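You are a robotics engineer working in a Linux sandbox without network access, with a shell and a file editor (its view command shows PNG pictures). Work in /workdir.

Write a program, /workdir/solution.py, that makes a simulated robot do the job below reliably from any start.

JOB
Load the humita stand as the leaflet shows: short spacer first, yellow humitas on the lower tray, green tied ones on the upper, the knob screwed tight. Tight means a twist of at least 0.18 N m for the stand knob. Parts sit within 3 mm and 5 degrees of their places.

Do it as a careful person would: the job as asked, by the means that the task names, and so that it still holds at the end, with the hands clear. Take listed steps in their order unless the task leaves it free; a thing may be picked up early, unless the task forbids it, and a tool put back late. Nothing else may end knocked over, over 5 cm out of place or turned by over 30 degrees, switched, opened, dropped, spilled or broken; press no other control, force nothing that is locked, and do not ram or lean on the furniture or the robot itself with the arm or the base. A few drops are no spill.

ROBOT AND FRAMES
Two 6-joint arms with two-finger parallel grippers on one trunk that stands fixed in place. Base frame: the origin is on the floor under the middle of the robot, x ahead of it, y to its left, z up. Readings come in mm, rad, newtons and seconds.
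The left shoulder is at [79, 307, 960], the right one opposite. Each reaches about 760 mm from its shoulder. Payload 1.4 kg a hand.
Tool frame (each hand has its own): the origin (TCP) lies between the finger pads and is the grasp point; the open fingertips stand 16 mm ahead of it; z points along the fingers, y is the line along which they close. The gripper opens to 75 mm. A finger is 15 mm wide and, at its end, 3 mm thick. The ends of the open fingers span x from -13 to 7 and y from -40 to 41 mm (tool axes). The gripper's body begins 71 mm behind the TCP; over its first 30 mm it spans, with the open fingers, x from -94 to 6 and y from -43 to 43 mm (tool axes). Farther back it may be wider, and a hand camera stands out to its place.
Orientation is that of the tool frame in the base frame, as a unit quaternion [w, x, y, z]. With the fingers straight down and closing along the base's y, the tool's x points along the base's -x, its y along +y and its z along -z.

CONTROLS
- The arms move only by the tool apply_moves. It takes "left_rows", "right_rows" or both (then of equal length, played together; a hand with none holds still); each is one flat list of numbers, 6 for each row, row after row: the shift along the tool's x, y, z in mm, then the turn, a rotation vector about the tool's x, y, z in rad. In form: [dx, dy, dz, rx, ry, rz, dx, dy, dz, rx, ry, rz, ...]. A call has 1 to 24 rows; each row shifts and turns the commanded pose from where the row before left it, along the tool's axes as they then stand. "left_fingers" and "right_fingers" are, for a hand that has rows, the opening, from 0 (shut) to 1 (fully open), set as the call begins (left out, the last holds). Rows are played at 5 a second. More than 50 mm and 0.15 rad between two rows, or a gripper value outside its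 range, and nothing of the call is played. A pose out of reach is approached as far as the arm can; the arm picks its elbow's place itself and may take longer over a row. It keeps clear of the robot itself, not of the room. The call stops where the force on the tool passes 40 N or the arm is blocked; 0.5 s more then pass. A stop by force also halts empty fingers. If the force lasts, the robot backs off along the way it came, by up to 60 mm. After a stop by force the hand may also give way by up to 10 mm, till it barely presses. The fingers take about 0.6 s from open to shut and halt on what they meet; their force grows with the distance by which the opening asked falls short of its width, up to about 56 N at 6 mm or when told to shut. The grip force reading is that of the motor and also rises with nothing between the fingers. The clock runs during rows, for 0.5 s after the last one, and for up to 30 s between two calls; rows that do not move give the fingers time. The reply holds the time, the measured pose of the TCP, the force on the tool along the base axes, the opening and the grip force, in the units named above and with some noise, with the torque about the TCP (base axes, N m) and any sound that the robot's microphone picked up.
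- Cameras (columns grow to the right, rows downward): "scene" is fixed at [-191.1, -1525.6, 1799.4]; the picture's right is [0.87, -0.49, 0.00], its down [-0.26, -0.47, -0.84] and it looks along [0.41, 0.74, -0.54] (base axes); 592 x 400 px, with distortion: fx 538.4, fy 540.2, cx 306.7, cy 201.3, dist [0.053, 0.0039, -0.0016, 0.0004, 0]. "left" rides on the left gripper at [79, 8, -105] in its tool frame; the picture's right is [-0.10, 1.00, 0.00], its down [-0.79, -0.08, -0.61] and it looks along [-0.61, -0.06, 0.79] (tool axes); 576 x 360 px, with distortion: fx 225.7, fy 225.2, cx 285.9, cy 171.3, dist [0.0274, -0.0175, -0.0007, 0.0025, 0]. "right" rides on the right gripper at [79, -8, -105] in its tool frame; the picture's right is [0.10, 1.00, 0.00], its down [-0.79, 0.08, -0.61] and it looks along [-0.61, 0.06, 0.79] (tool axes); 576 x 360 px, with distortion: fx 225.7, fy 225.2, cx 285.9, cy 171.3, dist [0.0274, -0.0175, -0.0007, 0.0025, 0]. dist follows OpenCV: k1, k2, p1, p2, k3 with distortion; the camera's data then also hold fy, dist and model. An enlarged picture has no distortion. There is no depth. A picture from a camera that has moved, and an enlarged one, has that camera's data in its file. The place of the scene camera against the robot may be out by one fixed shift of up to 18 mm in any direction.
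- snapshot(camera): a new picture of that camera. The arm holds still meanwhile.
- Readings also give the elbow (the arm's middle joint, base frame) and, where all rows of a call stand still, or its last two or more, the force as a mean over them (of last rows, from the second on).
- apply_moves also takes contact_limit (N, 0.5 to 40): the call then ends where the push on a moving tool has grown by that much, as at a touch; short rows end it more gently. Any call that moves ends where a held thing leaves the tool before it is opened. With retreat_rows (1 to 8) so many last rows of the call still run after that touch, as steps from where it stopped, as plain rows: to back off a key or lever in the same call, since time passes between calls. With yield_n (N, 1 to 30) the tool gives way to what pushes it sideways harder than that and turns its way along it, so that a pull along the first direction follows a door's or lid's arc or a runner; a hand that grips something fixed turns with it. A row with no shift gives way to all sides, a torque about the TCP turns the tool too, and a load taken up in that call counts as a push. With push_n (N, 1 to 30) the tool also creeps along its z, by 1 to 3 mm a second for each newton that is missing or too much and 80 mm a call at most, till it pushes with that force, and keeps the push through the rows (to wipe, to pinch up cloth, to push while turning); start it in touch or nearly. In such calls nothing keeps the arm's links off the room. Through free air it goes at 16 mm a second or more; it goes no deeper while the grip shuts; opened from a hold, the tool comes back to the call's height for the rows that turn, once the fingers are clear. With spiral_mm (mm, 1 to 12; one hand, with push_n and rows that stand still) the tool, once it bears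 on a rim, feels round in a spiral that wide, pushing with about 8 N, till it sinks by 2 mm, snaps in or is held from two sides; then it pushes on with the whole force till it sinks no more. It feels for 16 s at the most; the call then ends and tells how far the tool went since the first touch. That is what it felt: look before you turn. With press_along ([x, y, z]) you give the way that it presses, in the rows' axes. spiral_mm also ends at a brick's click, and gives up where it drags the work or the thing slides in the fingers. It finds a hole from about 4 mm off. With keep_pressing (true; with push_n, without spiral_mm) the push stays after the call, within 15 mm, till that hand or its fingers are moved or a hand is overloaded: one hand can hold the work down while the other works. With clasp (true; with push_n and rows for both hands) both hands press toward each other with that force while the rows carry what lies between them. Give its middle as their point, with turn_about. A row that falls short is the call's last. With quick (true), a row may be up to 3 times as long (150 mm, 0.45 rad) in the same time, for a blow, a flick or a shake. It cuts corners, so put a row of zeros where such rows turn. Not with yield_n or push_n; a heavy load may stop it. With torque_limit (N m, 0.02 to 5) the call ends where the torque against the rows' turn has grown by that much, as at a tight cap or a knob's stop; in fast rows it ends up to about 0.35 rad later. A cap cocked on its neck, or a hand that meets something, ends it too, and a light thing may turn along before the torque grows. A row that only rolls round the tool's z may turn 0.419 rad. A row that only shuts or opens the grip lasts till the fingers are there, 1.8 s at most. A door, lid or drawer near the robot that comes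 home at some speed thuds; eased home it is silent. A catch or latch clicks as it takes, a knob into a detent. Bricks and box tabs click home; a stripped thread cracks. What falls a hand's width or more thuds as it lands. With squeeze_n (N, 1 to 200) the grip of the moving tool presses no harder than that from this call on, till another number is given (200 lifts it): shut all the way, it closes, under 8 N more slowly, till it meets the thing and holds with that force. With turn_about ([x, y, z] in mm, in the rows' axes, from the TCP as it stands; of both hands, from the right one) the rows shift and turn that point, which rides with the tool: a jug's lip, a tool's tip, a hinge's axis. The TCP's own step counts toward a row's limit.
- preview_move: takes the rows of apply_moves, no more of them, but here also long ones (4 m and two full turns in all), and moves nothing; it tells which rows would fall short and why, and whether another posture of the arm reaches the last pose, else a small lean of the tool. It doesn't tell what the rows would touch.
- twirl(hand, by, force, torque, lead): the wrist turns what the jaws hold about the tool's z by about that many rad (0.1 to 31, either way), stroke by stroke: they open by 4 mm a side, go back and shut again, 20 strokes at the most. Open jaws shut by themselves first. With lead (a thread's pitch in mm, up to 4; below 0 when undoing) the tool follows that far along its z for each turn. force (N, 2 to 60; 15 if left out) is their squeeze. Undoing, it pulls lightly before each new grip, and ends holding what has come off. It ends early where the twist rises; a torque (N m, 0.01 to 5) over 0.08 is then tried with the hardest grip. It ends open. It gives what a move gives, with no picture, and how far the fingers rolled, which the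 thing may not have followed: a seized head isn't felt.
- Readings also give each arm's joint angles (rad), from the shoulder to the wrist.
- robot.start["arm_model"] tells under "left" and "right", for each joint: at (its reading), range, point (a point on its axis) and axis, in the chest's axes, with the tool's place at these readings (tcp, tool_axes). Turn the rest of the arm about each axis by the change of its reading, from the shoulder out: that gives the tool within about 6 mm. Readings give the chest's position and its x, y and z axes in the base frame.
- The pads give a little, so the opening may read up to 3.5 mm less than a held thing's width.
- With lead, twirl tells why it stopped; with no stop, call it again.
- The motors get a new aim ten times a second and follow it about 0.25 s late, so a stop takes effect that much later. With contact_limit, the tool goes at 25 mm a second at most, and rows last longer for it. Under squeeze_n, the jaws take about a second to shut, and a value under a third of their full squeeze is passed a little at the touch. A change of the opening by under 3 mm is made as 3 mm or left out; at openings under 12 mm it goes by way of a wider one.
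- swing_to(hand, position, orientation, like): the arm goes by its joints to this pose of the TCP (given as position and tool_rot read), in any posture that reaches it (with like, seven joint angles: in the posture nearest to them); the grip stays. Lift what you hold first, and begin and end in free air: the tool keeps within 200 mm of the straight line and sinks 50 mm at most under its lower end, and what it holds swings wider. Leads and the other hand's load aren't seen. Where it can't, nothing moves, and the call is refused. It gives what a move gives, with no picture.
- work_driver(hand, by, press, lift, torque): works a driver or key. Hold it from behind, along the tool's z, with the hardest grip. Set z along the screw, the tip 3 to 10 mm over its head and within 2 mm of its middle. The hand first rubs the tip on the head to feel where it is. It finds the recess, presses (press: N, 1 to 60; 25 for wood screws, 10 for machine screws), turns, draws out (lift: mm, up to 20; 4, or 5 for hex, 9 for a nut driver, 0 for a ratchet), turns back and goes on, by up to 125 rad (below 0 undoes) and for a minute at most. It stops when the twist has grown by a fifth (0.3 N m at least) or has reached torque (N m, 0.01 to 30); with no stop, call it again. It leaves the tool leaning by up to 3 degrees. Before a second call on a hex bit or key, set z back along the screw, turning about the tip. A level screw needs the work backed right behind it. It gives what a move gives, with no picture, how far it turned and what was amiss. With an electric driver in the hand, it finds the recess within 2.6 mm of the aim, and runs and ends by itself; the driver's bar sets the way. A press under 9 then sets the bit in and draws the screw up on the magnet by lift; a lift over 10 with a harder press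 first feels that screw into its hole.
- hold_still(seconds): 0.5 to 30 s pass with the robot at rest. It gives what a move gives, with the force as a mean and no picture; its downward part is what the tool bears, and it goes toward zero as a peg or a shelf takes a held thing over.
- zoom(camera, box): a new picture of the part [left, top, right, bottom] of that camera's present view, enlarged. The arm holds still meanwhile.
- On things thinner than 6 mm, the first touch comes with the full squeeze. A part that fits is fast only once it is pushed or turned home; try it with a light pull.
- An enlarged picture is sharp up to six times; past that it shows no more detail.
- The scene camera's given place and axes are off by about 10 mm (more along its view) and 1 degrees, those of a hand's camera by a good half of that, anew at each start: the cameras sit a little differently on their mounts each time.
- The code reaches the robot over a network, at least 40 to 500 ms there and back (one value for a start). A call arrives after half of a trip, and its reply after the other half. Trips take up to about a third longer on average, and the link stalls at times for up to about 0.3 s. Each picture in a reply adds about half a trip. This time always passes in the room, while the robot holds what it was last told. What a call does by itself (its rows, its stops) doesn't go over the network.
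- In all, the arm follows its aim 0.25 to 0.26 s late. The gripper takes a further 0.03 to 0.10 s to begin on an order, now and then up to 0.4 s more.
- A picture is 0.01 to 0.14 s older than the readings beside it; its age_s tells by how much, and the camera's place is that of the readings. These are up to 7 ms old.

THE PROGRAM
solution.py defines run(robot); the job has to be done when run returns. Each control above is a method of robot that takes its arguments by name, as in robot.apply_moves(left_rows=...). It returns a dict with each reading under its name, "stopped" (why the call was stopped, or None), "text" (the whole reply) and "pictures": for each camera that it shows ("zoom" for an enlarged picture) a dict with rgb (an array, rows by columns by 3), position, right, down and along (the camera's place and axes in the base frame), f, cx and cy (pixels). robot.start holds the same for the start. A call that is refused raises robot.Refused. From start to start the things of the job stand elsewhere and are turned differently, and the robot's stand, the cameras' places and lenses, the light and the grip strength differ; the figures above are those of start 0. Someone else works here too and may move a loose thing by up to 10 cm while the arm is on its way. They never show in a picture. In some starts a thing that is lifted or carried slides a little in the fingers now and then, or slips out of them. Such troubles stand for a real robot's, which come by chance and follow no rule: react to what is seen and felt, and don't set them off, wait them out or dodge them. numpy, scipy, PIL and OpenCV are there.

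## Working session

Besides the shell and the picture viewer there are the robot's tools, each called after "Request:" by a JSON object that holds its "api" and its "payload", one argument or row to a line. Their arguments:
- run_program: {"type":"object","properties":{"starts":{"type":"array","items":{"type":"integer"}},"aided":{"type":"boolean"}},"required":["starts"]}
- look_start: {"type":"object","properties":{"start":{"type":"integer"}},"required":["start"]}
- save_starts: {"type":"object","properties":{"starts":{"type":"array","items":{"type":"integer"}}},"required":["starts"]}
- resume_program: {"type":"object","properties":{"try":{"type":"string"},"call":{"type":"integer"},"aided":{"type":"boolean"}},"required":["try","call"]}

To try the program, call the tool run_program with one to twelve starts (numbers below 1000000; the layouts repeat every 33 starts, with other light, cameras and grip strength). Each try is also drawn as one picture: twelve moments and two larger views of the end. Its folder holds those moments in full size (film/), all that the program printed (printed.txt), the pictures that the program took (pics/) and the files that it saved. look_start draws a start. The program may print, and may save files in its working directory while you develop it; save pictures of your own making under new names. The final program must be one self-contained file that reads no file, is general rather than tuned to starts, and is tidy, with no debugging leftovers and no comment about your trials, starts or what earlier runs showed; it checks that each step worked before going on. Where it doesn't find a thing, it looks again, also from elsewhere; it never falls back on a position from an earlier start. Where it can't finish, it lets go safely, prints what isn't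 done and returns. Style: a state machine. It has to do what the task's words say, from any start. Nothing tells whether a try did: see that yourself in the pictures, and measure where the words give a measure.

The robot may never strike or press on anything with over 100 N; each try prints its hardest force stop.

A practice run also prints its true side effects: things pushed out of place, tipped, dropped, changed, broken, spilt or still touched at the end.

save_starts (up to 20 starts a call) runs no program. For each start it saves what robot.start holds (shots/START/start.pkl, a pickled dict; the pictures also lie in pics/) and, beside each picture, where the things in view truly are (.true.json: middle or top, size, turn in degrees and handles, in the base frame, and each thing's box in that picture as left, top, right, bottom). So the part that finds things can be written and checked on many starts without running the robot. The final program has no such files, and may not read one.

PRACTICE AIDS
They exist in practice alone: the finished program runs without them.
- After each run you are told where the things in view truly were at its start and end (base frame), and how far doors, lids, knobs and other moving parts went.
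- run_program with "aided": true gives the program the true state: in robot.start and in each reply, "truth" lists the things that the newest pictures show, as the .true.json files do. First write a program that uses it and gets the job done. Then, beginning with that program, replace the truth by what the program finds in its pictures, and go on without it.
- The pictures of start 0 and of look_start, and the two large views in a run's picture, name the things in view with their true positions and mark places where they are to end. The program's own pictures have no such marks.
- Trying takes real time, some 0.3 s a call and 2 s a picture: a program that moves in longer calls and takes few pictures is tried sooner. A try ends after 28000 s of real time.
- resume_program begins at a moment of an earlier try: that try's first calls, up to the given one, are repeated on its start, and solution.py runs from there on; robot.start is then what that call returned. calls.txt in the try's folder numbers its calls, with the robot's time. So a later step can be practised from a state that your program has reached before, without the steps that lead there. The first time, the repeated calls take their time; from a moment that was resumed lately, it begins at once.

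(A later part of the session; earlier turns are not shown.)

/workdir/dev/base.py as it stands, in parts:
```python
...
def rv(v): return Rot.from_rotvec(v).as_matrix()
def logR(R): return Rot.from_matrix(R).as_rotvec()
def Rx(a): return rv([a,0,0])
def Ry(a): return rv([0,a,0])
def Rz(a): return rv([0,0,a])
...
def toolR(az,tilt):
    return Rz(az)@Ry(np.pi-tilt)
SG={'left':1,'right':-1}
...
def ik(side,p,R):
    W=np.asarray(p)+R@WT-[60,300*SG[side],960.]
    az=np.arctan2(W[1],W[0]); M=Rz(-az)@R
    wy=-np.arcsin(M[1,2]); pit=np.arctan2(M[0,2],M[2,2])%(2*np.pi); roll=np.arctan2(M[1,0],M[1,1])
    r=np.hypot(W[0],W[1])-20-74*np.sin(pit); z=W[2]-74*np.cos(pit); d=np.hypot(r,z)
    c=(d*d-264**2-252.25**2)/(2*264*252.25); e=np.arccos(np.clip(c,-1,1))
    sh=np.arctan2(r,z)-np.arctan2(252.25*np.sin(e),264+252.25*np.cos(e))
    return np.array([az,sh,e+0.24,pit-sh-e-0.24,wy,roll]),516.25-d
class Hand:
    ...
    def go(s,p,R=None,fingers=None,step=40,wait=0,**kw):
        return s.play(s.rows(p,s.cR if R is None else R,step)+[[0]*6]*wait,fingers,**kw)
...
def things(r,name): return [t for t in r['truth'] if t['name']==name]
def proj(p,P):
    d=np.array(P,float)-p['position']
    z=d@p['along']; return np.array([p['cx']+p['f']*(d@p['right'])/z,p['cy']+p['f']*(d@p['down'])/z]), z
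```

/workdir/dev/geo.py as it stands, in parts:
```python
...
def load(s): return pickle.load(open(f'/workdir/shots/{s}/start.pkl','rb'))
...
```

Request:
{"api": "run_program", "payload": {
  "starts": [22]
}}

```text
start 22: the program ran to its end; ended at 131 s after 104 calls; force stops 0; side effects: none; picture: runs/006_start22/film.png
truly, at the start (base frame, mm): steamer stand foot middle [548.0, -72.0, 813.0], turned 150.0 degrees; short spacer middle [254.0, -23.0, 751.0], turned 80.0 degrees; steamer tray middle [527.0, 245.0, 755.0], turned -94.0 degrees; cheese humita middle [295.0, 71.0, 758.0], turned -159.0 degrees; cheese humita middle [312.0, 156.0, 758.0], turned -4.0 degrees; cheese humita middle [266.0, 251.0, 758.0], turned -79.0 degrees; cheese humita middle [353.0, 452.0, 752.0], turned 68.0 degrees; long spacer middle [416.0, 0.0, 758.0], turned 42.0 degrees; steamer tray middle [536.0, -333.0, 755.0], turned -89.0 degrees; sweet humita middle [346.0, -123.0, 758.0], turned -64.0 degrees; sweet humita middle [349.0, -256.0, 758.0], turned -160.0 degrees; sweet humita middle [304.0, -515.0, 752.0], turned 12.0 degrees; sweet humita middle [286.0, -374.0, 758.0], turned 73.0 degrees; stand knob middle [431.0, 75.0, 756.0], turned -166.0 degrees; cheese humita board middle [312.0, 195.0, 743.0], turned -90.0 degrees; sweet humita board middle [333.0, -270.0, 743.0], turned -91.0 degrees
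truly, at the end (base frame, mm): steamer stand foot middle [548.0, -72.0, 813.0], turned 150.0 degrees; short spacer middle [254.0, -23.0, 751.0], turned 80.0 degrees; steamer tray middle [527.0, 245.0, 755.0], turned -94.0 degrees; cheese humita middle [295.0, 71.0, 758.0], turned -159.0 degrees; cheese humita middle [312.0, 156.0, 758.0], turned -4.0 degrees; cheese humita middle [266.0, 251.0, 758.0], turned -79.0 degrees; cheese humita middle [353.0, 452.0, 752.0], turned 68.0 degrees; long spacer middle [416.0, 0.0, 758.0], turned 42.0 degrees; steamer tray middle [536.0, -333.0, 755.0], turned -89.0 degrees; sweet humita middle [346.0, -123.0, 758.0], turned -64.0 degrees; sweet humita middle [349.0, -256.0, 758.0], turned -160.0 degrees; sweet humita middle [304.0, -515.0, 752.0], turned 12.0 degrees; sweet humita middle [286.0, -374.0, 758.0], turned 73.0 degrees; stand knob middle [431.0, 75.0, 756.0], turned -166.0 degrees; sweet humita board middle [333.0, -270.0, 743.0], turned -91.0 degrees; cheese humita board middle [312.0, 195.0, 743.0], turned -90.0 degrees
```

```bash
cd /workdir; ls runs/006_start22; cat > dev/a2.py <<'E'
import pickle,numpy as np,sys
np.set_printoptions(precision=1,suppress=True,linewidth=160)
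L=pickle.load(open(sys.argv[1],'rb'))
for i,(side,tag,t,qc,qm,q,F,M) in enumerate(L):
    if i==0 or L[i-1][0]!=side: q0=qc
    if side=='right' or tag!='step': print(side[0],tag,t,round((qc-q0)[0]*1e3),'cmd-q',(qc-q)*1e3,'F',F)
E
python3 dev/a2.py runs/006_start22/log.pkl; python3 -c "import matplotlib" ; pip list 2>/dev/null | head -40
```

```text
calls.txt
film
film.png
log.pkl
pics
printed.txt
solution.py
r start 2.0 0 cmd-q [ -5.   20.6 -33.6  -7.4   1.8 -35. ] F [-5.6 -1.  -1.8]
r step 3.1 5 cmd-q [  3.   19.6 -23.6   4.6   4.8  -4. ] F [-3.8  0.  -0.3]
r step 4.1 10 cmd-q [  7.   14.6 -16.6   7.6   9.8  -0. ] F [-5.2 -0.3 -0.2]
r step 5.0 15 cmd-q [  6.   19.6 -11.6  12.6  14.8   5. ] F [-3.5 -1.1  0.6]
r step 5.9 20 cmd-q [ 4.  19.6 -6.6 13.6 14.8  8. ] F [-3.  -0.9  0.6]
r step 7.1 25 cmd-q [ 4.  20.6 -1.6 17.6 15.8 13. ] F [-1.8 -1.5  1.3]
r step 8.2 30 cmd-q [ 7.  22.6  1.4 16.6 15.8 13. ] F [-0.7 -0.8  1.6]
r step 9.1 35 cmd-q [ 9.  22.6  6.4 15.6 17.8 12. ] F [ 0.1 -0.8  2. ]
r step 10.0 40 cmd-q [ 7.  25.6  3.4 16.6 17.8 17. ] F [-0.5 -1.3  2.2]
r step 11.0 35 cmd-q [-2.  16.6 -0.6  9.6  5.8  2. ] F [-2.3 -0.1  1.2]
r step 11.9 30 cmd-q [-3.  11.6 -6.6  6.6  1.8 -3. ] F [-1.1 -0.3  0.7]
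r step 12.9 25 cmd-q [ -3.    6.6 -10.6   1.6  -3.2  -6. ] F [-2.5  0.8 -0.7]
r step 13.8 20 cmd-q [ -4.    1.6 -15.6  -1.4  -8.2 -11. ] F [-1.7  0.9 -0.4]
r step 14.8 15 cmd-q [ -4.   -3.4 -20.6  -6.4  -9.2  -9. ] F [-5.1  1.  -1.6]
r step 15.7 10 cmd-q [ -4.   -8.4 -23.6  -9.4  -9.2 -11. ] F [-3.3 -0.3 -2.8]
r step 16.6 5 cmd-q [ -4.  -13.4 -24.6  -8.4 -11.2  -9. ] F [-2.5  1.3 -2. ]
r step 17.5 0 cmd-q [ -3.  -18.4 -22.6 -11.4 -10.2 -12. ] F [-2.1  0.4 -2.4]
r step 18.5 -5 cmd-q [ -3.  -21.4 -26.6 -12.4 -10.2 -12. ] F [-1.5  0.8 -2.7]
r step 19.4 -10 cmd-q [ -7.  -21.4 -26.6 -14.4 -12.2 -12. ] F [-0.9  1.5 -2.7]
r step 20.3 -15 cmd-q [ -6.  -24.4 -22.6 -12.4 -11.2 -10. ] F [-0.6  0.6 -3. ]
r step 21.3 -20 cmd-q [ -4.  -24.4 -20.6 -13.4 -11.2 -11. ] F [-0.8  0.5 -2.7]
r step 22.2 -25 cmd-q [ -8.  -24.4 -20.6 -13.4 -11.2 -13. ] F [ 0.   0.1 -2.2]
r step 23.2 -30 cmd-q [ -4.  -25.4 -19.6 -15.4  -9.2  -9. ] F [-0.7  0.8 -2.5]
r step 24.1 -25 cmd-q [  1.  -20.4 -11.6 -10.4  -2.2  -2. ] F [-0.1  0.  -2.9]
r step 25.1 -20 cmd-q [  4.  -15.4  -6.6  -5.4   0.8   3. ] F [ 0.8 -0.4 -0.3]
r step 26.0 -15 cmd-q [  6.  -10.4   0.4  -0.4   3.8   8. ] F [ 0.2 -0.4 -0.3]
r step 26.9 -10 cmd-q [ 7.  -5.4  3.4  4.6  8.8 13. ] F [ 3.2 -0.7 -0.2]
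r step 27.9 -5 cmd-q [ 7.  -0.4 10.4  8.6 13.8 11. ] F [ 0.6 -1.7  0.8]
r step 28.8 0 cmd-q [ 3.   4.6 11.4 11.6 13.8 12. ] F [ 3.  -0.7  1.5]
r step 29.8 5 cmd-q [ 3.   7.6 15.4 11.6 13.8 10. ] F [ 1.5 -0.3 -0.2]
r step 30.7 10 cmd-q [ 5.  12.6 16.4  7.6 13.8  8. ] F [ 0.6 -1.1  1.7]
r step 31.6 15 cmd-q [ 8.  17.6 14.4  8.6 12.8 12. ] F [-0.2 -1.   1.4]
r step 32.7 20 cmd-q [ 6.  20.6 12.4  8.6 12.8 17. ] F [ 0.2 -1.   2.1]
r wait 34.5 20 cmd-q [ 4.  20.6 10.4  8.6  9.8 11. ] F [-0.5 -0.1  2.1]
r wait 36.2 20 cmd-q [ 4.  20.6 10.4  8.6  9.8 11. ] F [-0.8 -0.2  1.6]
r wait 37.9 20 cmd-q [ 4.  19.6 10.4  8.6  9.8 11. ] F [ 0.1 -0.4  0.9]
r big 39.0 100 cmd-q [ 7.  20.6  0.4 24.6 22.8 25. ] F [ 0.3 -0.1  1.8]
r wait 40.4 100 cmd-q [ 7.  20.6 -1.6 20.6 12.8 16. ] F [ 0.6 -0.4  1.6]
r big 41.5 180 cmd-q [ 7.  18.6 13.4 18.6 26.8 26. ] F [-0.1  0.6  1.3]
r wait 42.8 180 cmd-q [ 5.  16.6 10.4 11.6 12.8 14. ] F [ 0.2 -0.2  1. ]
r big 44.0 100 cmd-q [ -1.  -10.4 -24.6 -21.4 -20.2 -20. ] F [-0.4  0.1 -1.8]
r wait 45.3 100 cmd-q [  1.   -8.4 -20.6 -12.4  -8.2  -6. ] F [-0.2  0.6 -0.8]
r big 46.4 20 cmd-q [ -8.   -5.4 -18.6 -24.4 -23.2 -25. ] F [-0.6 -0.7 -1.3]
r wait 47.8 20 cmd-q [ -6.   -3.4 -16.6 -19.4  -9.2 -13. ] F [ 0.8  0.9 -1.7]
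r big 48.9 -60 cmd-q [-11.   -6.4 -32.6 -15.4 -25.2 -27. ] F [ 0.4  0.4 -1.3]
r wait 50.2 -60 cmd-q [-11.   -4.4 -30.6  -8.4 -13.2 -22. ] F [-0.8  0.7 -2.3]
r big 51.4 20 cmd-q [-3.  24.6  2.4 17.6 24.8 17. ] F [-0.3 -0.1  0.5]
r wait 52.8 20 cmd-q [-4.  22.6 -1.6  8.6 12.8  6. ] F [0.8 0.  1.8]
r slow 55.9 100 cmd-q [ 2.  17.6 12.4 13.6 15.8 14. ] F [-0.9 -1.   1.8]
r slow 59.0 20 cmd-q [ -8.  -22.4 -13.6 -17.4 -16.2 -18. ] F [-1.4  0.5 -2.5]
r slow 62.1 -60 cmd-q [ -9.  -22.4 -20.6 -15.4 -16.2 -16. ] F [-1.1  0.7 -3.5]
r slow 65.3 20 cmd-q [ 6.  19.6 14.4  8.6 16.8 13. ] F [ 1.2 -1.   2.4]
l start 67.2 0 cmd-q [  0.   25.6 -16.6 -19.4   7.2  28. ] F [-6.2  0.5 -1.3]
l wait 98.9 20 cmd-q [ 8.  19.6 12.4  3.6  9.2 10. ] F [-0.7 -0.6  1.7]
l wait 100.7 20 cmd-q [ 8.  19.6 12.4  3.6  9.2 10. ] F [-0.9 -0.2  1.2]
l wait 102.4 20 cmd-q [ 8.  19.6 12.4  3.6  8.2 10. ] F [-1.7 -0.6  0.5]
l big 103.7 100 cmd-q [ 2.  13.6 15.4 13.6 14.2 16. ] F [-0.4 -0.2  2.1]
l wait 105.0 100 cmd-q [ 2.  11.6 15.4  3.6  9.2  9. ] F [-1.3 -0.4  1.5]
l big 106.1 180 cmd-q [ 4.  11.6 15.4 22.6 26.2 16. ] F [-0.3 -0.8  1.2]
l wait 107.5 180 cmd-q [ 2.  11.6 15.4 15.6 12.2  5. ] F [ 0.5 -1.1  1.8]
l big 108.6 100 cmd-q [ -6.  -29.4  -5.6 -26.4 -20.8 -20. ] F [-0.4 -0.2 -1.5]
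l wait 110.0 100 cmd-q [ -5.  -26.4   0.4 -21.4  -4.8 -10. ] F [-1.5 -0.5 -1.9]
l big 111.2 20 cmd-q [ -4.  -24.4  -1.6 -19.4 -14.8 -15. ] F [ 1.3  1.7 -2.2]
l wait 112.5 20 cmd-q [ -3.  -24.4  -1.6 -10.4  -5.8 -10. ] F [ 1.3  0.5 -0.3]
l big 113.7 -60 cmd-q [ -6.  -24.4 -11.6 -15.4 -23.8 -20. ] F [ 0.3  0.4 -0.8]
l wait 115.2 -60 cmd-q [ -4.  -22.4  -9.6 -10.4  -7.8  -6. ] F [ 0.6  1.2 -2.1]
l big 116.3 20 cmd-q [ 3.  17.6 23.4  5.6 20.2 17. ] F [0.  0.2 1.1]
l wait 117.7 20 cmd-q [ 1.  15.6 21.4 -3.4  8.2  6. ] F [-0.5 -0.3  1.6]
l slow 121.0 100 cmd-q [ 6.  24.6  7.4 13.6 13.2  9. ] F [-0.7 -0.8  1. ]
l slow 124.1 20 cmd-q [ -4.  -26.4 -16.6 -15.4 -11.8  -8. ] F [ 0.4  0.7 -2.6]
l slow 127.2 -60 cmd-q [ -6.  -29.4  -9.6 -17.4 -14.8  -9. ] F [ 0.2  0.7 -2.5]
l slow 130.4 20 cmd-q [ 3.  14.6  9.4 10.6 11.2  6. ] F [-1.6  0.   1.7]Traceback (most recent call last):
  File "<string>", line 1, in <module>
    import matplotlib
ModuleNotFoundError: No module named 'matplotlib'
```

```bash
cd /workdir; cat > dev/e3.py <<'E'
def run(robot):
    log=[]
    for side in ('right','left'):
        H=Hand(robot,side)
        tr=max(things(robot.start,'steamer tray'),key=lambda t:t['centre'][1]*SG[side]); c=np.array(tr['centre']); c[2]=742
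        rng=np.random.default_rng(3)
        n=0; az0=np.arctan2(c[1]-300*SG[side],c[0]-60)
        while n<22:
            az=az0+rng.uniform(-1.9,1.9); tilt=rng.uniform(-0.5,0.35) if n%3 else 0
            R=toolR(az,tilt)@Rx(rng.uniform(-.2,.2)*(n%3==2))
            d=rng.uniform(190,330)
            cam=c+np.r_[rng.uniform(-30,30,2),0]-d*(R@Ry(rng.uniform(-.9,-.3))@[0,0,1])
            p=cam-R@[79,0,-105]
            q,m=ik(side,p,R)
            if m<6 or abs(q[5])>1.95 or abs(q[3])>1.5 or p[2]<840 or cam[2]<840 or p[1]*SG[side]<(130 if side=='right' else 120): continue
            n+=1
            H.go(p,R,wait=3)
            r=robot.snapshot(camera=side); pic=r['pictures'][side]
            uv,z=proj(pic,c); h=min(135*pic['f']/z,170); 
            u=np.clip(uv[0],h*1.3,576-h*1.3); v=np.clip(uv[1],h,360-h)
            z=robot.zoom(camera=side,box=[int(u-h*1.3),int(v-h),int(u+h*1.3),int(v+h)])['pictures']['zoom']
            log.append(dict(side=side,qc=ik(side,H.cp,H.cR)[0],q=H.q,p=H.p,R=H.R,pic=pic,zoom=z,tray=tr))
        H.go([250,400*SG[side],960],toolR(0,0))
    pickle.dump(log,open('log.pkl','wb'))
E
cat dev/base.py dev/e3.py > solution.py
```

```text
(no output)
```

Request:
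{"api": "run_program", "payload": {
  "starts": [22,55,32],
  "aided": true
}}

```text
start 22: the program ran to its end; ended at 160 s after 135 calls; force stops 4, the hardest at 40 N; side effects: none; picture: runs/007_start22/film.png
truly, at the start (base frame, mm): steamer stand foot middle [548.0, -72.0, 813.0], turned 150.0 degrees; short spacer middle [254.0, -23.0, 751.0], turned 80.0 degrees; steamer tray middle [527.0, 245.0, 755.0], turned -94.0 degrees; cheese humita middle [295.0, 71.0, 758.0], turned -159.0 degrees; cheese humita middle [312.0, 156.0, 758.0], turned -4.0 degrees; cheese humita middle [266.0, 251.0, 758.0], turned -79.0 degrees; cheese humita middle [353.0, 452.0, 752.0], turned 68.0 degrees; long spacer middle [416.0, 0.0, 758.0], turned 42.0 degrees; steamer tray middle [536.0, -333.0, 755.0], turned -89.0 degrees; sweet humita middle [346.0, -123.0, 758.0], turned -64.0 degrees; sweet humita middle [349.0, -256.0, 758.0], turned -160.0 degrees; sweet humita middle [304.0, -515.0, 752.0], turned 12.0 degrees; sweet humita middle [286.0, -374.0, 758.0], turned 73.0 degrees; stand knob middle [431.0, 75.0, 756.0], turned -166.0 degrees; cheese humita board middle [312.0, 195.0, 743.0], turned -90.0 degrees; sweet humita board middle [333.0, -270.0, 743.0], turned -91.0 degrees
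truly, at the end (base frame, mm): steamer stand foot middle [548.0, -72.0, 813.0], turned 150.0 degrees; short spacer middle [254.0, -23.0, 751.0], turned 80.0 degrees; steamer tray middle [527.0, 245.0, 755.0], turned -94.0 degrees; cheese humita middle [295.0, 71.0, 758.0], turned -159.0 degrees; cheese humita middle [312.0, 156.0, 758.0], turned -4.0 degrees; cheese humita middle [266.0, 251.0, 758.0], turned -79.0 degrees; cheese humita middle [353.0, 452.0, 752.0], turned 68.0 degrees; long spacer middle [416.0, 0.0, 758.0], turned 42.0 degrees; steamer tray middle [536.0, -333.0, 755.0], turned -89.0 degrees; sweet humita middle [346.0, -123.0, 758.0], turned -64.0 degrees; sweet humita middle [349.0, -256.0, 758.0], turned -160.0 degrees; sweet humita middle [304.0, -515.0, 752.0], turned 12.0 degrees; sweet humita middle [286.0, -374.0, 758.0], turned 73.0 degrees; stand knob middle [431.0, 75.0, 756.0], turned -166.0 degrees; sweet humita board middle [333.0, -270.0, 743.0], turned -91.0 degrees; cheese humita board middle [312.0, 195.0, 743.0], turned -90.0 degrees
STOP stopped in row 2 (left hand): the force on the tool passed its limit at 40 N (the readings are from after the stop); the commanded pose is now the measured one
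STOP stopped in row 6 (left hand): the force on the tool passed its limit at 40 N (the readings are from after the stop); the commanded pose is now the measured one
STOP stopped in row 2 (left hand): the force on the tool passed its limit at 40 N (the readings are from after the stop); the commanded pose is now the measured one
STOP stopped in row 2 (left hand): the force on the tool passed its limit at 40 N (the readings are from after the stop); the commanded pose is now the measured one

start 55: the program ran to its end; ended at 143 s after 135 calls; force stops 3, the hardest at 40 N; side effects: none; picture: runs/007_start55/film.png
truly, at the start (base frame, mm): steamer stand foot middle [548.0, -72.0, 813.0], turned 150.0 degrees; short spacer middle [254.0, -23.0, 751.0], turned 80.0 degrees; steamer tray middle [527.0, 245.0, 755.0], turned -94.0 degrees; cheese humita middle [295.0, 71.0, 758.0], turned -159.0 degrees; cheese humita middle [312.0, 156.0, 758.0], turned -4.0 degrees; cheese humita middle [266.0, 251.0, 758.0], turned -79.0 degrees; cheese humita middle [353.0, 452.0, 752.0], turned 68.0 degrees; long spacer middle [416.0, 0.0, 758.0], turned 42.0 degrees; steamer tray middle [536.0, -333.0, 755.0], turned -89.0 degrees; sweet humita middle [346.0, -123.0, 758.0], turned -64.0 degrees; sweet humita middle [349.0, -256.0, 758.0], turned -160.0 degrees; sweet humita middle [304.0, -515.0, 752.0], turned 12.0 degrees; sweet humita middle [286.0, -374.0, 758.0], turned 73.0 degrees; stand knob middle [431.0, 75.0, 756.0], turned -166.0 degrees; cheese humita board middle [312.0, 195.0, 743.0], turned -90.0 degrees; sweet humita board middle [333.0, -270.0, 743.0], turned -91.0 degrees
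truly, at the end (base frame, mm): steamer stand foot middle [548.0, -72.0, 813.0], turned 150.0 degrees; short spacer middle [254.0, -23.0, 751.0], turned 80.0 degrees; steamer tray middle [527.0, 245.0, 755.0], turned -94.0 degrees; cheese humita middle [295.0, 71.0, 758.0], turned -159.0 degrees; cheese humita middle [312.0, 156.0, 758.0], turned -4.0 degrees; cheese humita middle [266.0, 251.0, 758.0], turned -79.0 degrees; cheese humita middle [353.0, 452.0, 752.0], turned 68.0 degrees; long spacer middle [416.0, 0.0, 758.0], turned 42.0 degrees; steamer tray middle [536.0, -333.0, 755.0], turned -89.0 degrees; sweet humita middle [346.0, -123.0, 758.0], turned -64.0 degrees; sweet humita middle [349.0, -256.0, 758.0], turned -160.0 degrees; sweet humita middle [304.0, -515.0, 752.0], turned 12.0 degrees; sweet humita middle [286.0, -374.0, 758.0], turned 73.0 degrees; stand knob middle [431.0, 75.0, 756.0], turned -166.0 degrees; sweet humita board middle [333.0, -270.0, 743.0], turned -91.0 degrees; cheese humita board middle [312.0, 195.0, 743.0], turned -90.0 degrees
STOP stopped in row 2 (left hand): the force on the tool passed its limit at 40 N (the readings are from after the stop); the commanded pose is now the measured one
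STOP stopped in row 6 (left hand): the force on the tool passed its limit at 40 N (the readings are from after the stop); the commanded pose is now the measured one
STOP stopped in row 2 (left hand): the force on the tool passed its limit at 40 N (the readings are from after the stop); the commanded pose is now the measured one

start 32: the program ran to its end; ended at 168 s after 134 calls; force stops 0; side effects: none; picture: runs/007_start32/film.png
truly, at the start (base frame, mm): steamer stand foot middle [500.0, -35.0, 813.0], turned -92.0 degrees; short spacer middle [653.0, -32.0, 751.0], turned 42.0 degrees; steamer tray middle [529.0, 220.0, 755.0], turned -175.0 degrees; cheese humita middle [293.0, 122.0, 758.0], turned -1.0 degrees; cheese humita middle [298.0, 200.0, 758.0], turned -8.0 degrees; cheese humita middle [326.0, 313.0, 758.0], turned 40.0 degrees; cheese humita middle [296.0, 422.0, 756.0], turned 156.0 degrees; long spacer middle [255.0, -62.0, 758.0], turned 34.0 degrees; steamer tray middle [527.0, -368.0, 755.0], turned -78.0 degrees; sweet humita middle [508.0, -183.0, 752.0], turned -8.0 degrees; sweet humita middle [263.0, -336.0, 758.0], turned -84.0 degrees; sweet humita middle [299.0, -146.0, 758.0], turned -166.0 degrees; sweet humita middle [268.0, -457.0, 757.0], turned -165.0 degrees; stand knob middle [384.0, 17.0, 756.0], turned -34.0 degrees; sweet humita board middle [314.0, -288.0, 743.0], turned -91.0 degrees; cheese humita board middle [300.0, 239.0, 743.0], turned -94.0 degrees
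truly, at the end (base frame, mm): steamer stand foot middle [500.0, -35.0, 813.0], turned -92.0 degrees; short spacer middle [653.0, -32.0, 751.0], turned 42.0 degrees; steamer tray middle [529.0, 220.0, 755.0], turned -175.0 degrees; cheese humita middle [293.0, 122.0, 758.0], turned -1.0 degrees; cheese humita middle [298.0, 200.0, 758.0], turned -8.0 degrees; cheese humita middle [326.0, 313.0, 758.0], turned 40.0 degrees; cheese humita middle [296.0, 422.0, 756.0], turned 156.0 degrees; long spacer middle [255.0, -62.0, 758.0], turned 34.0 degrees; steamer tray middle [527.0, -368.0, 755.0], turned -78.0 degrees; sweet humita middle [508.0, -183.0, 752.0], turned -8.0 degrees; sweet humita middle [263.0, -336.0, 758.0], turned -84.0 degrees; sweet humita middle [299.0, -146.0, 758.0], turned -166.0 degrees; sweet humita middle [268.0, -457.0, 757.0], turned -165.0 degrees; stand knob middle [384.0, 17.0, 756.0], turned -34.0 degrees; sweet humita board middle [314.0, -288.0, 743.0], turned -91.0 degrees; cheese humita board middle [300.0, 239.0, 743.0], turned -94.0 degrees
```

```bash
cd /workdir; cat > dev/a3.py <<'E'
from base import *
L=pickle.load(open('../runs/007_start22/log.pkl','rb'))
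for i,l in enumerate(L):
    if np.abs(l['qc']-l['q']).max()<0.004 or i in(0,3): print(i,l['side'],l['p'],l['q'],ik(l['side'],l['p'],l['R'])[1])
out=[]
for i in (0,3):
    z=L[i]['zoom']; c=np.array(L[i]['tray']['centre']); 
    g=np.arange(-160,160,0.4); X,Y=np.meshgrid(g,-g)
    P=np.stack([X+c[0],Y+c[1],X*0+742],-1)-z['position']
    d=P@z['along']; u=z['cx']+z['f']*(P@z['right'])/d; v=z['cy']+z['f']*(P@z['down'])/d
    out.append(cv2.remap(z['rgb'],u.astype('f4'),v.astype('f4'),cv2.INTER_CUBIC))
cv2.imwrite('s.png',np.hstack(out)[:,:,::-1])
E
cd dev; python3 a3.py
```

```text
0 right [ 545.8 -255.3  883.9] [ 0.    0.91  0.9   1.32 -0.    1.63] 27.450545131092895
3 right [ 424.3 -422.2  853. ] [-0.23  0.6   1.55  1.01 -0.01 -1.11] 106.4249027388314
```

View /workdir/dev/s.png

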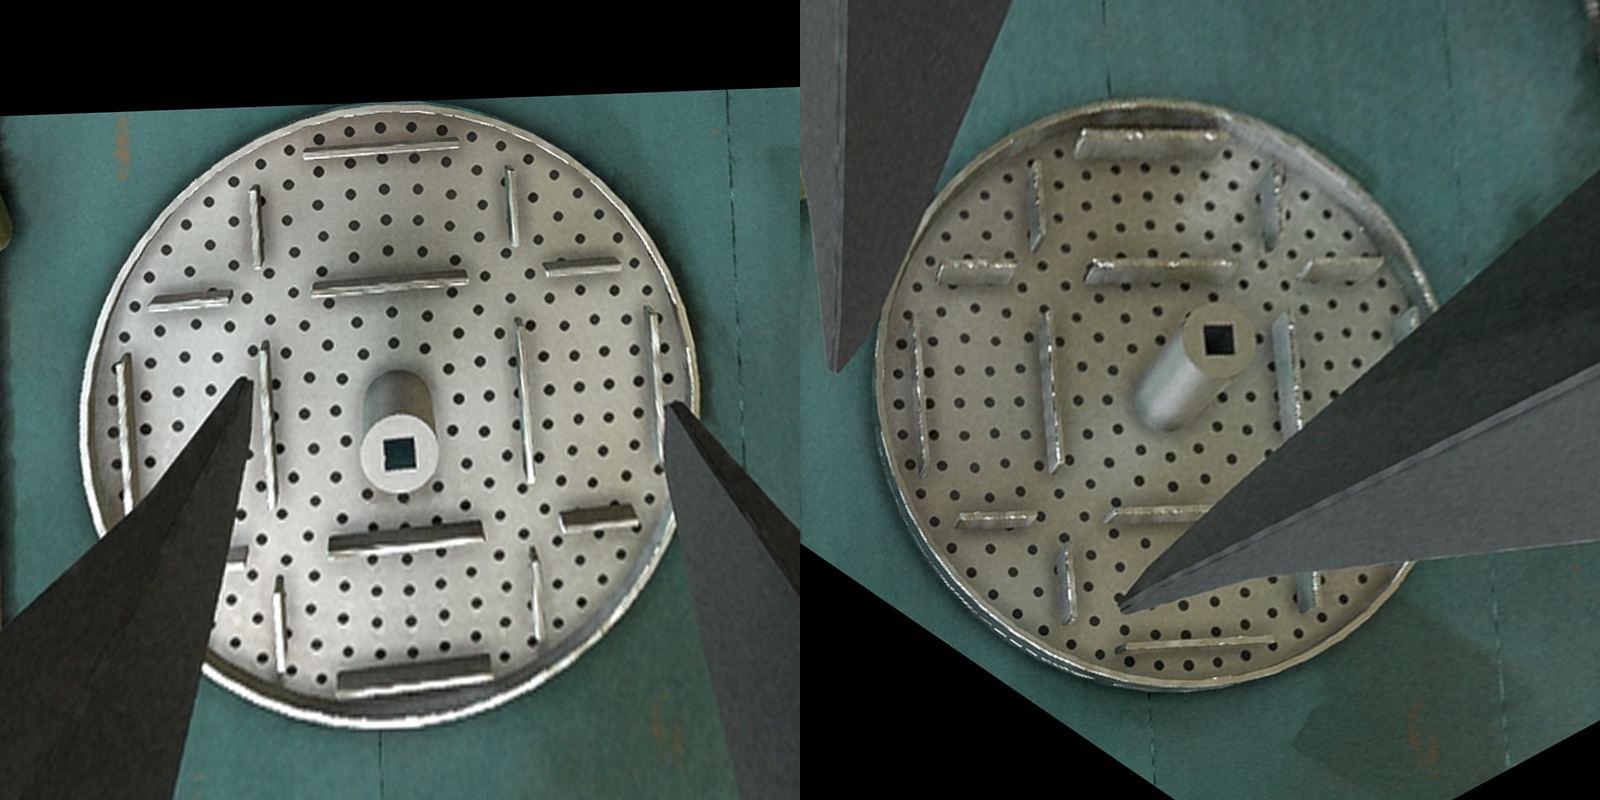

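View /workdir/runs/007_start22/film.png

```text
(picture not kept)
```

```bash
cd /workdir; cat > dev/a4.py <<'E'
from base import *
from scipy.optimize import least_squares
L=pickle.load(open('../runs/007_start22/log.pkl','rb'))
for i,l in enumerate(L[22:]):
    print(i,l['p'],l['q'],round(ik(l['side'],l['p'],l['R'])[1]), (l['qc']-l['q'])*1e3)
def dots(z,c,res=0.4,zz=742):
    g=np.arange(-160,160,res); X,Y=np.meshgrid(g,g)
    P=np.stack([X+c[0],Y+c[1],X*0+zz],-1)-z['position']
    d=P@z['along']; u=z['cx']+z['f']*(P@z['right'])/d; v=z['cy']+z['f']*(P@z['down'])/d
    im=cv2.remap(z['rgb'],u.astype('f4'),v.astype('f4'),cv2.INTER_CUBIC).astype('f4').mean(2)
    lg=np.log(im+8); s=1.45/res
    G=cv2.GaussianBlur(lg,(0,0),s); xx=cv2.Sobel(G,5,2,0,ksize=3)/4; yy=cv2.Sobel(G,5,0,2,ksize=3)/4; xy=cv2.Sobel(G,5,1,1,ksize=3)/4
    lam=((xx+yy)/2-np.sqrt(((xx-yy)/2)**2+xy**2))*s*s
    m=(lam==cv2.dilate(lam,np.ones((9,9))))&(lam>0.1)
    ys,xs=np.nonzero(m)
    return np.c_[g[xs],g[ys]],im
D,im=dots(L[0]['zoom'],np.array(L[0]['tray']['centre']))
print(len(D))
c=np.array([-3.,-5]); 
def H(x,D):
    E=D-x[:2]; E=E@np.array([[1+x[2],x[3]],[x[3],1+x[4]]]); return E/(1+E@x[5:7]*1e-3)[:,None]
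best=None
for t in range(200):
    x0=np.r_[c+np.random.randn(2)*3,-.04+np.random.randn()*.02,0,-.04+np.random.randn()*.02,0,0]
    f=lambda x:(np.hypot(*H(x,D).T)+6)%12-6
    r=least_squares(f,x0,loss='cauchy',f_scale=.5)
    if best is None or r.cost<best.cost: best=r
print(best.x,best.cost)
E=H(best.x,D); r=np.hypot(*E.T); a=np.degrees(np.arctan2(E[:,1],E[:,0]))
for k in range(1,11):
    m=abs(r-12*k)<2
    if m.sum()>3:
        sc=[abs(np.exp(1j*n*np.radians(a[m])).mean()) for n in range(4,70)]; n=4+int(np.argmax(np.array(sc)-np.arange(66)*1e-3))
        print(k,m.sum(),r[m].mean().round(2),r[m].std().round(2),'n',n,max(sc).round(2),'phase',(np.degrees(np.angle(np.exp(1j*n*np.radians(a[m])).mean()))/n).round(2),360/n)
E
cd dev; python3 a4.py
```

```text
0 [543.8 321.4 885.1] [-0.05  0.88  0.94  1.3  -0.01  1.64] 31 [  2.42  21.23 -17.62  10.98   7.2   10.18]
1 [529.2 269.5 912.7] [-0.14  0.91  0.77  1.42  0.03  1.1 ] 18 [ -1.7   21.64 -12.78  15.22   5.72 -10.05]
2 [480.5 253.6 875.9] [-0.2   0.78  1.16  1.22 -0.03  0.78] 54 [ -3.02 -25.99   1.22  -3.6  -13.21  -8.49]
3 [409.7 158.7 851.7] [-0.28  0.58  1.59  1.   -0.01 -1.12] 113 [ -5.64 -30.96  15.41 -11.85  10.2  -10.86]
4 [422.7 258.6 874.5] [-0.12  0.4   1.75  0.79 -0.    0.02] 141 [  7.34 -16.6    7.85 -12.57   9.86  14.9 ]
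5 [551.7 330.4 865.4] [0.01 0.85 1.06 1.19 0.09 1.81] 42 [ 8.59 16.44 -1.21 -2.24 -3.89 19.26]
6 [439.9 238.9 845.7] [-0.13  0.72  1.39  1.06  0.   -0.22] 83 [ -2.   -30.25  10.96  -8.12  -4.8   -9.77]
7 [469.8 206.3 861.2] [-0.09  0.81  1.21  1.2   0.12 -0.99] 59 [ 5.69 17.24 -8.36  6.86 15.69 -6.44]
8 [460.  260.3 874.1] [-0.09  0.48  1.64  0.76 -0.01 -0.15] 122 [  6.24 -22.9    7.7   -6.16  -4.19  11.48]
9 [446.7 210.8 863.9] [-0.19  0.7   1.34  1.09 -0.01 -0.35] 76 [ -0.59  23.35 -17.83   7.07  12.2   -3.26]
10 [518.3 161.2 888.4] [-0.09  0.7   1.34  1.01  0.34 -1.89] 77 [  1.78 -29.72   8.82  -5.21  16.16  -6.68]
11 [489.4 242.5 885. ] [-0.    0.73  1.23  1.14  0.14 -0.9 ] 62 [  5.88  15.18 -12.37   4.43  -6.9   11.88]
12 [455.6 237.  891.2] [-0.13  0.72  1.19  1.24  0.01 -0.26] 58 [ -3.79 -38.75  21.21   5.13  -6.8   11.73]
13 [443.8 190.3 843.5] [-0.16  0.88  1.17  1.26  0.13 -0.66] 54 [ -4.11  22.31 -23.17  14.86   9.07  -7.72]
14 [440.4 238.3 866.1] [-0.13  0.47  1.69  0.77  0.02 -0.15] 129 [  9.6  -26.37  13.61  -8.28  -2.5   12.34]
15 [587.9 370.6 854.2] [0.05 1.13 0.61 1.36 0.01 1.77] 8 [  4.21  17.6  -13.25  45.24  -8.8    7.88]
16 [611.2 361.  811.7] [0.03 1.26 0.5  1.24 0.   1.51] 4 [ -134.91  -310.6    497.3    -40.2    153.64 -2990.85]
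17 [626.8 379.1 787. ] [0.13 1.33 0.47 1.25 0.2  2.04] 4 [ -460.47  -543.1    663.77    47.    -411.02 -2881.9 ]
18 [616.8 376.2 771.9] [0.12 1.34 0.48 1.26 0.19 2.04] 4 [ -209.45  -600.48   659.32    -6.24  -188.8  -1686.23]
19 [629.8 377.6 791.7] [0.12 1.32 0.46 1.25 0.19 2.04] 3 [ -182.81  -702.29  1012.88  -242.27  -160.43 -1426.14]
20 [611.5 376.2 762.6] [0.12 1.35 0.5  1.26 0.19 2.04] 4 [  -79.04  -952.91  1213.17  -373.76   -19.49 -1741.73]
21 [601.2 372.  751.8] [0.12 1.3  0.65 1.19 0.18 2.04] 11 [ -198.4   -704.37   898.93  -187.97  -182.8  -1561.54]
257
[-1.15 -1.73 -0.03 -0.02 -0.03 -0.23 -0.05] 19.16127709016964
2 11 23.91 0.14 n 36 0.94 phase 4.43 10.0
3 16 36.0 0.15 n 16 1.0 phase 4.52 22.5
4 21 47.79 0.44 n 24 1.0 phase 4.55 15.0
5 27 59.97 0.2 n 28 0.94 phase 4.46 12.857142857142858
6 33 72.0 0.14 n 36 1.0 phase 4.59 10.0
7 33 84.02 0.42 n 40 0.93 phase 4.49 9.0
8 42 95.96 0.23 n 48 0.98 phase -2.92 7.5
9 46 108.11 0.41 n 56 0.99 phase -1.86 6.428571428571429
```

```bash
cd /workdir; cat > dev/tp.py <<'E'
from base import *
from scipy.spatial import cKDTree
from scipy.optimize import least_squares
DOTS=np.array([[12*k*np.cos(a),12*k*np.sin(a),0] for k,n in zip(range(2,10),(12,16,24,28,36,40,48,56)) for a in np.arange(n)*2*np.pi/n])
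DR=np.hypot(DOTS[:,0],DOTS[:,1])
def camR(z):
    U,_,V=np.linalg.svd(np.array([z['right'],z['down'],z['along']]).T); return U@V
def traypose(z,Rc,pc,c,span=36):
    """returns R,t tray->camera"""
    res=0.5; g=np.arange(-165,165,res); X,Y=np.meshgrid(g,g)
    P=(np.stack([X+c[0],Y+c[1],X*0+c[2]],-1)-pc)@Rc
    u=z['cx']+z['f']*P[...,0]/P[...,2]; v=z['cy']+z['f']*P[...,1]/P[...,2]
    im=cv2.remap(z['rgb'],u.astype('f4'),v.astype('f4'),cv2.INTER_CUBIC,borderMode=cv2.BORDER_REPLICATE).astype('f4').mean(2)
    s=1.5/res; G=cv2.GaussianBlur(np.log(im+8),(0,0),s); xx=cv2.Sobel(G,5,2,0,ksize=3)/4; yy=cv2.Sobel(G,5,0,2,ksize=3)/4; xy=cv2.Sobel(G,5,1,1,ksize=3)/4
    lam=((xx+yy)/2-np.sqrt(((xx-yy)/2)**2+xy**2))*s*s
    m=(lam==cv2.dilate(lam,np.ones((9,9))))&(lam>0.06); m[[0,-1]]=0; m[:,[0,-1]]=0
    ys,xs=np.nonzero(m); T=xx+yy
    sub=lambda a,b,c:np.clip(0.5*(a-c)/(a-2*b+c-1e-9),-1,1)
    D=np.c_[g[xs]+res*sub(lam[ys,xs-1],lam[ys,xs],lam[ys,xs+1]),g[ys]+res*sub(lam[ys-1,xs],lam[ys,xs],lam[ys+1,xs])]
    if len(D)<40: return None
    sc=np.exp(-(cv2.distanceTransform((~m).astype('u1'),cv2.DIST_L2,5)*res/2.2)**2)[::2,::2]
    n=sc.shape[0]//2; cand=[]; inner=DOTS[DR<61,:2]
    for k in (0.93,1,1.07):
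        for a in np.radians(np.arange(0,90,3)):
            A=k*Rz(a)[:2,:2]; I=np.round(inner@A.T).astype(int)+n
            S=sum(sc[y-span:y+span,x-span:x+span] for x,y in I)
            y,x=np.unravel_index(S.argmax(),S.shape); cand.append((S.max(),A,np.array([x-span,y-span],float)))
    cand.sort(key=lambda c:-c[0]); tree=cKDTree(D); best=(0,)
    for _,A,t in cand[:25]:
        Hm=np.eye(3); Hm[:2,:2]=A; Hm[:2,2]=t
        for rad,tol in ((49,4),(49,3),(61,3),(73,2.5),(85,2.5),(97,2),(109,1.5),(109,1)):
            M=DOTS[DR<rad,:2]; d,j=tree.query(cv2.perspectiveTransform(M[None],Hm)[0]); ok=d<tol
            if ok.sum()<12: break
            if rad<60: Hm[:2]=np.linalg.lstsq(np.c_[M[ok],np.ones(ok.sum())],D[j[ok]],rcond=None)[0].T
            else:
                Hm=cv2.findHomography(M[ok],D[j[ok]])[0]
                if Hm is None: break
        else:
            if ok.sum()>best[0]: best=(ok.sum(),ok,j,Hm)
    if best[0]<50: return None
    _,ok,j,Hm=best
    P=(np.c_[D[j[ok]]+c[:2],np.full(ok.sum(),c[2])]-pc)@Rc; xy=P[:,:2]/P[:,2:]
    R0=Rc.T@Rz(np.arctan2(Hm[1,0],Hm[0,0])); t0=Rc.T@(c+[Hm[0,2],Hm[1,2],0]-pc)
    def f(x):
        Q=DOTS[ok]@(rv(x[:3])@R0).T+t0+x[3:]*100; return ((Q[:,:2]/Q[:,2:]-xy)*Q[:,2:]).ravel()
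    r=least_squares(f,np.zeros(6),loss='soft_l1',f_scale=.1)
    return rv(r.x[:3])@R0,t0+r.x[3:]*100,ok.sum(),np.median(abs(r.fun))
E
cat > dev/a5.py <<'E'
from tp import *
import time
out=[]
for s in (22,55,32):
  L=pickle.load(open(f'../runs/007_start{s}/log.pkl','rb'))
  for i,l in enumerate(L):
    if abs(l['qc']-l['q']).max()>.1: continue
    z=l['zoom']; c=np.array(l['tray']['centre']); c[2]=742; t0=time.time()
    r=traypose(z,camR(z),z['position'],c)
    if r is None: print(s,i,'fail'); continue
    R,t,n,e=r
    Rt=min((Rz(np.radians(l['tray']['yaw']+90*k)) for k in range(4)),key=lambda A:np.linalg.norm(logR(A@R.T@camR(z).T)))
    Rc=Rt@R.T; pc=c-Rc@t
    dR=Rc@camR(z).T; tcp=pc+dR@(l['p']-z['position'])
    out.append(dict(s=s,side=l['side'],q=ik(l['side'],l['p'],l['R'])[0],qc=l['qc'],p=l['p'],R=l['R'],pc0=z['position'],Rc0=camR(z),Rc=Rc,pc=pc,n=n,c=c))
    if s!=55 and i%2==0: print(s,l['side'][0],n,round(e,3),'q',l['q'],'rot',np.degrees(logR(dR)),'cam',pc-z['position'],'tcp',tcp-l['p'],round(time.time()-t0,1))
pickle.dump(out,open('cal.pkl','wb'))
E
cd dev; python3 a5.py
```

```text
22 r 210 0.044 q [ 0.    0.91  0.9   1.32 -0.    1.63] rot [ 0.44 -3.13 -2.57] cam [-5.27 -4.51 -5.22] tcp [-3.13 -3.94 -5.54] 0.1
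22 r 211 0.048 q [-0.14  0.81  1.1   1.24 -0.03  0.79] rot [ 0.4  -3.6  -2.72] cam [ -3.91  -3.49 -10.64] tcp [ 0.02 -5.33 -7.63] 0.1
22 r 213 0.041 q [-0.06  0.42  1.71  0.8  -0.    0.03] rot [ 2.12 -3.74 -2.41] cam [ -0.92  -3.02 -11.79] tcp [ 4.45 -4.24 -5.16] 0.1
22 r 189 0.047 q [-0.08  0.74  1.36  1.07  0.01 -0.21] rot [ 1.62 -3.62 -2.68] cam [ -3.93  -1.28 -14.66] tcp [ 3.42 -1.99 -9.25] 0.1
22 r 210 0.047 q [-0.04  0.52  1.58  0.79 -0.01 -0.15] rot [ 2.3  -3.5  -2.19] cam [ -0.49  -2.58 -11.37] tcp [ 4.83 -3.48 -4.34] 0.1
22 r 193 0.045 q [-0.04  0.73  1.29  1.03  0.34 -1.88] rot [ 2.48 -2.9  -2.74] cam [-8.78 -7.45 -9.75] tcp [-0.69 -1.32 -8.9 ] 0.1
22 r 223 0.048 q [-0.08  0.74  1.16  1.24  0.01 -0.26] rot [ 1.72 -3.71 -2.52] cam [ -3.48  -1.86 -14.52] tcp [ 3.99 -2.35 -8.69] 0.1
22 r 213 0.049 q [-0.08  0.49  1.65  0.79  0.03 -0.15] rot [ 2.04 -3.72 -2.37] cam [ -0.93  -3.8  -12.14] tcp [ 4.73 -5.09 -5.26] 0.1
22 r 181 0.046 q [-0.01  0.48  1.74  0.96  0.    0.29] rot [ 1.31 -3.74 -2.93] cam [ -3.14  -3.21 -13.22] tcp [ 2.81 -4.74 -8.61] 0.1
22 r 219 0.048 q [-0.11  0.93  0.81  1.38  0.01 -1.47] rot [ 2.14 -2.7  -2.59] cam [ -7.03  -1.19 -11.16] tcp [ 1.42  1.99 -7.49] 0.1
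22 r 193 0.047 q [-0.17  0.91  1.    1.47 -0.16  0.19] rot [ 0.23 -3.92 -2.95] cam [ -6.27  -1.12 -15.89] tcp [  1.73  -3.55 -12.03] 0.1
22 l 213 0.041 q [-0.05  0.88  0.94  1.3  -0.01  1.64] rot [-0.13  3.3  -1.27] cam [  2.36  -1.48 -10.43] tcp [-5.37 -1.31 -9.19] 0.1
22 l 211 0.047 q [-0.2   0.78  1.16  1.22 -0.03  0.78] rot [ 0.65  3.41 -1.1 ] cam [ 4.31  0.47 -5.79] tcp [-3.41  1.05 -8.57] 0.1
22 l 197 0.04 q [-0.12  0.4   1.75  0.79 -0.    0.02] rot [ 0.97  3.62 -1.31] cam [ 6.31 -3.2  -4.3 ] tcp [  0.16  -3.84 -10.6 ] 0.1
22 l 183 0.042 q [-0.13  0.72  1.39  1.06  0.   -0.22] rot [ 0.69  3.55 -1.08] cam [ 8.4  -1.06 -3.02] tcp [ 1.63 -1.14 -7.61] 0.1
22 l 212 0.046 q [-0.09  0.48  1.64  0.76 -0.01 -0.15] rot [ 0.79  3.74 -1.31] cam [ 6.57 -3.97 -4.59] tcp [  1.    -5.14 -11.3 ] 0.1
22 l 187 0.049 q [-0.09  0.7   1.34  1.01  0.34 -1.89] rot [ 0.65  3.75 -1.39] cam [ 11.93  -0.28 -14.5 ] tcp [  4.7    1.28 -13.67] 0.1
22 l 209 0.042 q [-0.13  0.72  1.19  1.24  0.01 -0.26] rot [ 0.65  3.37 -0.97] cam [ 8.54 -2.03 -3.79] tcp [ 2.25 -2.1  -8.22] 0.1
22 l 201 0.041 q [-0.13  0.47  1.69  0.77  0.02 -0.15] rot [ 0.95  3.67 -1.34] cam [ 6.53 -3.39 -4.13] tcp [  0.61  -4.18 -10.51] 0.1
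32 r 210 0.039 q [-0.07  0.89  0.93  1.32  0.01  1.63] rot [ 1.55 -0.57 -0.09] cam [-1.66  2.54 11.75] tcp [-0.75  5.36  9.61] 0.1
32 r 214 0.042 q [-0.22  0.79  1.13  1.23 -0.03  0.79] rot [ 1.48 -0.66 -0.27] cam [-4.47  0.67  9.26] tcp [-3.5   3.21  8.33] 0.1
32 r 207 0.042 q [-0.14  0.41  1.74  0.79  0.    0.02] rot [ 1.58 -0.54 -0.08] cam [-6.76 -3.5   6.04] tcp [-5.97 -1.26  6.79] 0.1
32 r 190 0.04 q [-0.16  0.72  1.37  1.07  0.01 -0.22] rot [ 1.51 -0.61 -0.21] cam [-4.88 -3.73  5.8 ] tcp [-3.71 -1.22  6.96] 0.1
32 r 217 0.044 q [-0.11  0.49  1.63  0.77 -0.   -0.14] rot [ 1.37 -0.42 -0.03] cam [-7.42 -5.38  5.36] tcp [-6.82 -3.5   6.34] 0.1
32 r 189 0.04 q [-0.12  0.71  1.33  1.02  0.34 -1.89] rot [ 1.87 -0.42 -0.26] cam [-0.03 -7.08  4.58] tcp [ 1.05 -2.93  5.7 ] 0.1
32 r 213 0.044 q [-0.15  0.73  1.18  1.25  0.01 -0.26] rot [ 1.53 -0.73 -0.11] cam [-5.16 -4.33  5.15] tcp [-3.79 -1.7   6.59] 0.1
32 r 208 0.036 q [-0.16  0.48  1.67  0.78  0.03 -0.15] rot [ 1.4  -0.53 -0.1 ] cam [-7.03 -4.69  5.49] tcp [-6.23 -2.77  6.47] 0.1
32 r 172 0.034 q [-0.09  0.46  1.77  0.95  0.    0.3 ] rot [ 1.53 -0.55 -0.47] cam [-3.89 -2.41  7.77] tcp [-3.04 -0.15  7.9 ] 0.1
32 r 219 0.039 q [-0.18  0.89  0.9   1.34  0.01 -1.47] rot [ 1.57 -0.82 -0.2 ] cam [-1.91 -7.98  4.61] tcp [-0.16 -5.22  7.  ] 0.1
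32 r 194 0.043 q [-0.26  0.88  1.04  1.46 -0.15  0.19] rot [ 1.34 -1.33 -0.47] cam [-3.96 -3.51  7.18] tcp [-1.22 -1.16  8.36] 0.1
32 l 208 0.039 q [-0.1   0.93  0.85  1.34 -0.01  1.63] rot [4.14 1.98 1.75] cam [ 3.48 -7.78  9.65] tcp [ 2.02 -0.63  5.04] 0.1
32 l 216 0.042 q [-0.24  0.82  1.09  1.25 -0.03  0.78] rot [4.63 1.48 1.76] cam [ 3.55 -4.39 11.71] tcp [2.65 5.48 5.76] 0.1
32 l 202 0.039 q [-0.17  0.43  1.72  0.8  -0.    0.02] rot [4.3  2.21 2.45] cam [ 0.14 -5.88  7.06] tcp [-2.42  4.83  1.92] 0.1
32 l 189 0.042 q [-0.18  0.74  1.36  1.07  0.01 -0.22] rot [4.82 2.04 1.76] cam [ 3.18 -4.71  6.02] tcp [-0.66  6.66  3.37] 0.1
32 l 216 0.039 q [-0.14  0.5   1.61  0.78 -0.   -0.14] rot [3.83 2.47 2.66] cam [-0.35 -6.98  5.15] tcp [-3.66  3.24  0.42] 0.1
32 l 188 0.036 q [-0.15  0.72  1.3   1.03  0.34 -1.88] rot [4.66 3.58 1.91] cam [  5.29  -7.62 -11.06] tcp [-3.86  2.23 -7.21] 0.1
32 l 205 0.04 q [-0.18  0.74  1.16  1.25  0.01 -0.26] rot [4.74 1.89 1.91] cam [ 3.54 -5.21  4.89] tcp [-0.08  6.18  2.6 ] 0.1
32 l 205 0.044 q [-0.18  0.49  1.66  0.79  0.04 -0.15] rot [4.14 2.35 2.46] cam [ 0.32 -5.92  5.33] tcp [-2.71  4.53  0.45] 0.1
32 l 158 0.042 q [-0.11  0.48  1.74  0.96  0.    0.3 ] rot [4.58 2.11 1.5 ] cam [ 3.78 -6.44 10.49] tcp [0.63 3.96 5.47] 0.1
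32 l 217 0.041 q [-0.21  0.91  0.87  1.35  0.01 -1.46] rot [4.64 2.14 1.92] cam [ 2.57 -5.35 -5.6 ] tcp [-3.81  3.94 -0.55] 0.1
32 l 189 0.038 q [-0.28  0.91  0.99  1.48 -0.15  0.19] rot [5.03 0.51 0.85] cam [ 6.4  -6.29 10.84] tcp [5.53 5.11 9.18] 0.1
```

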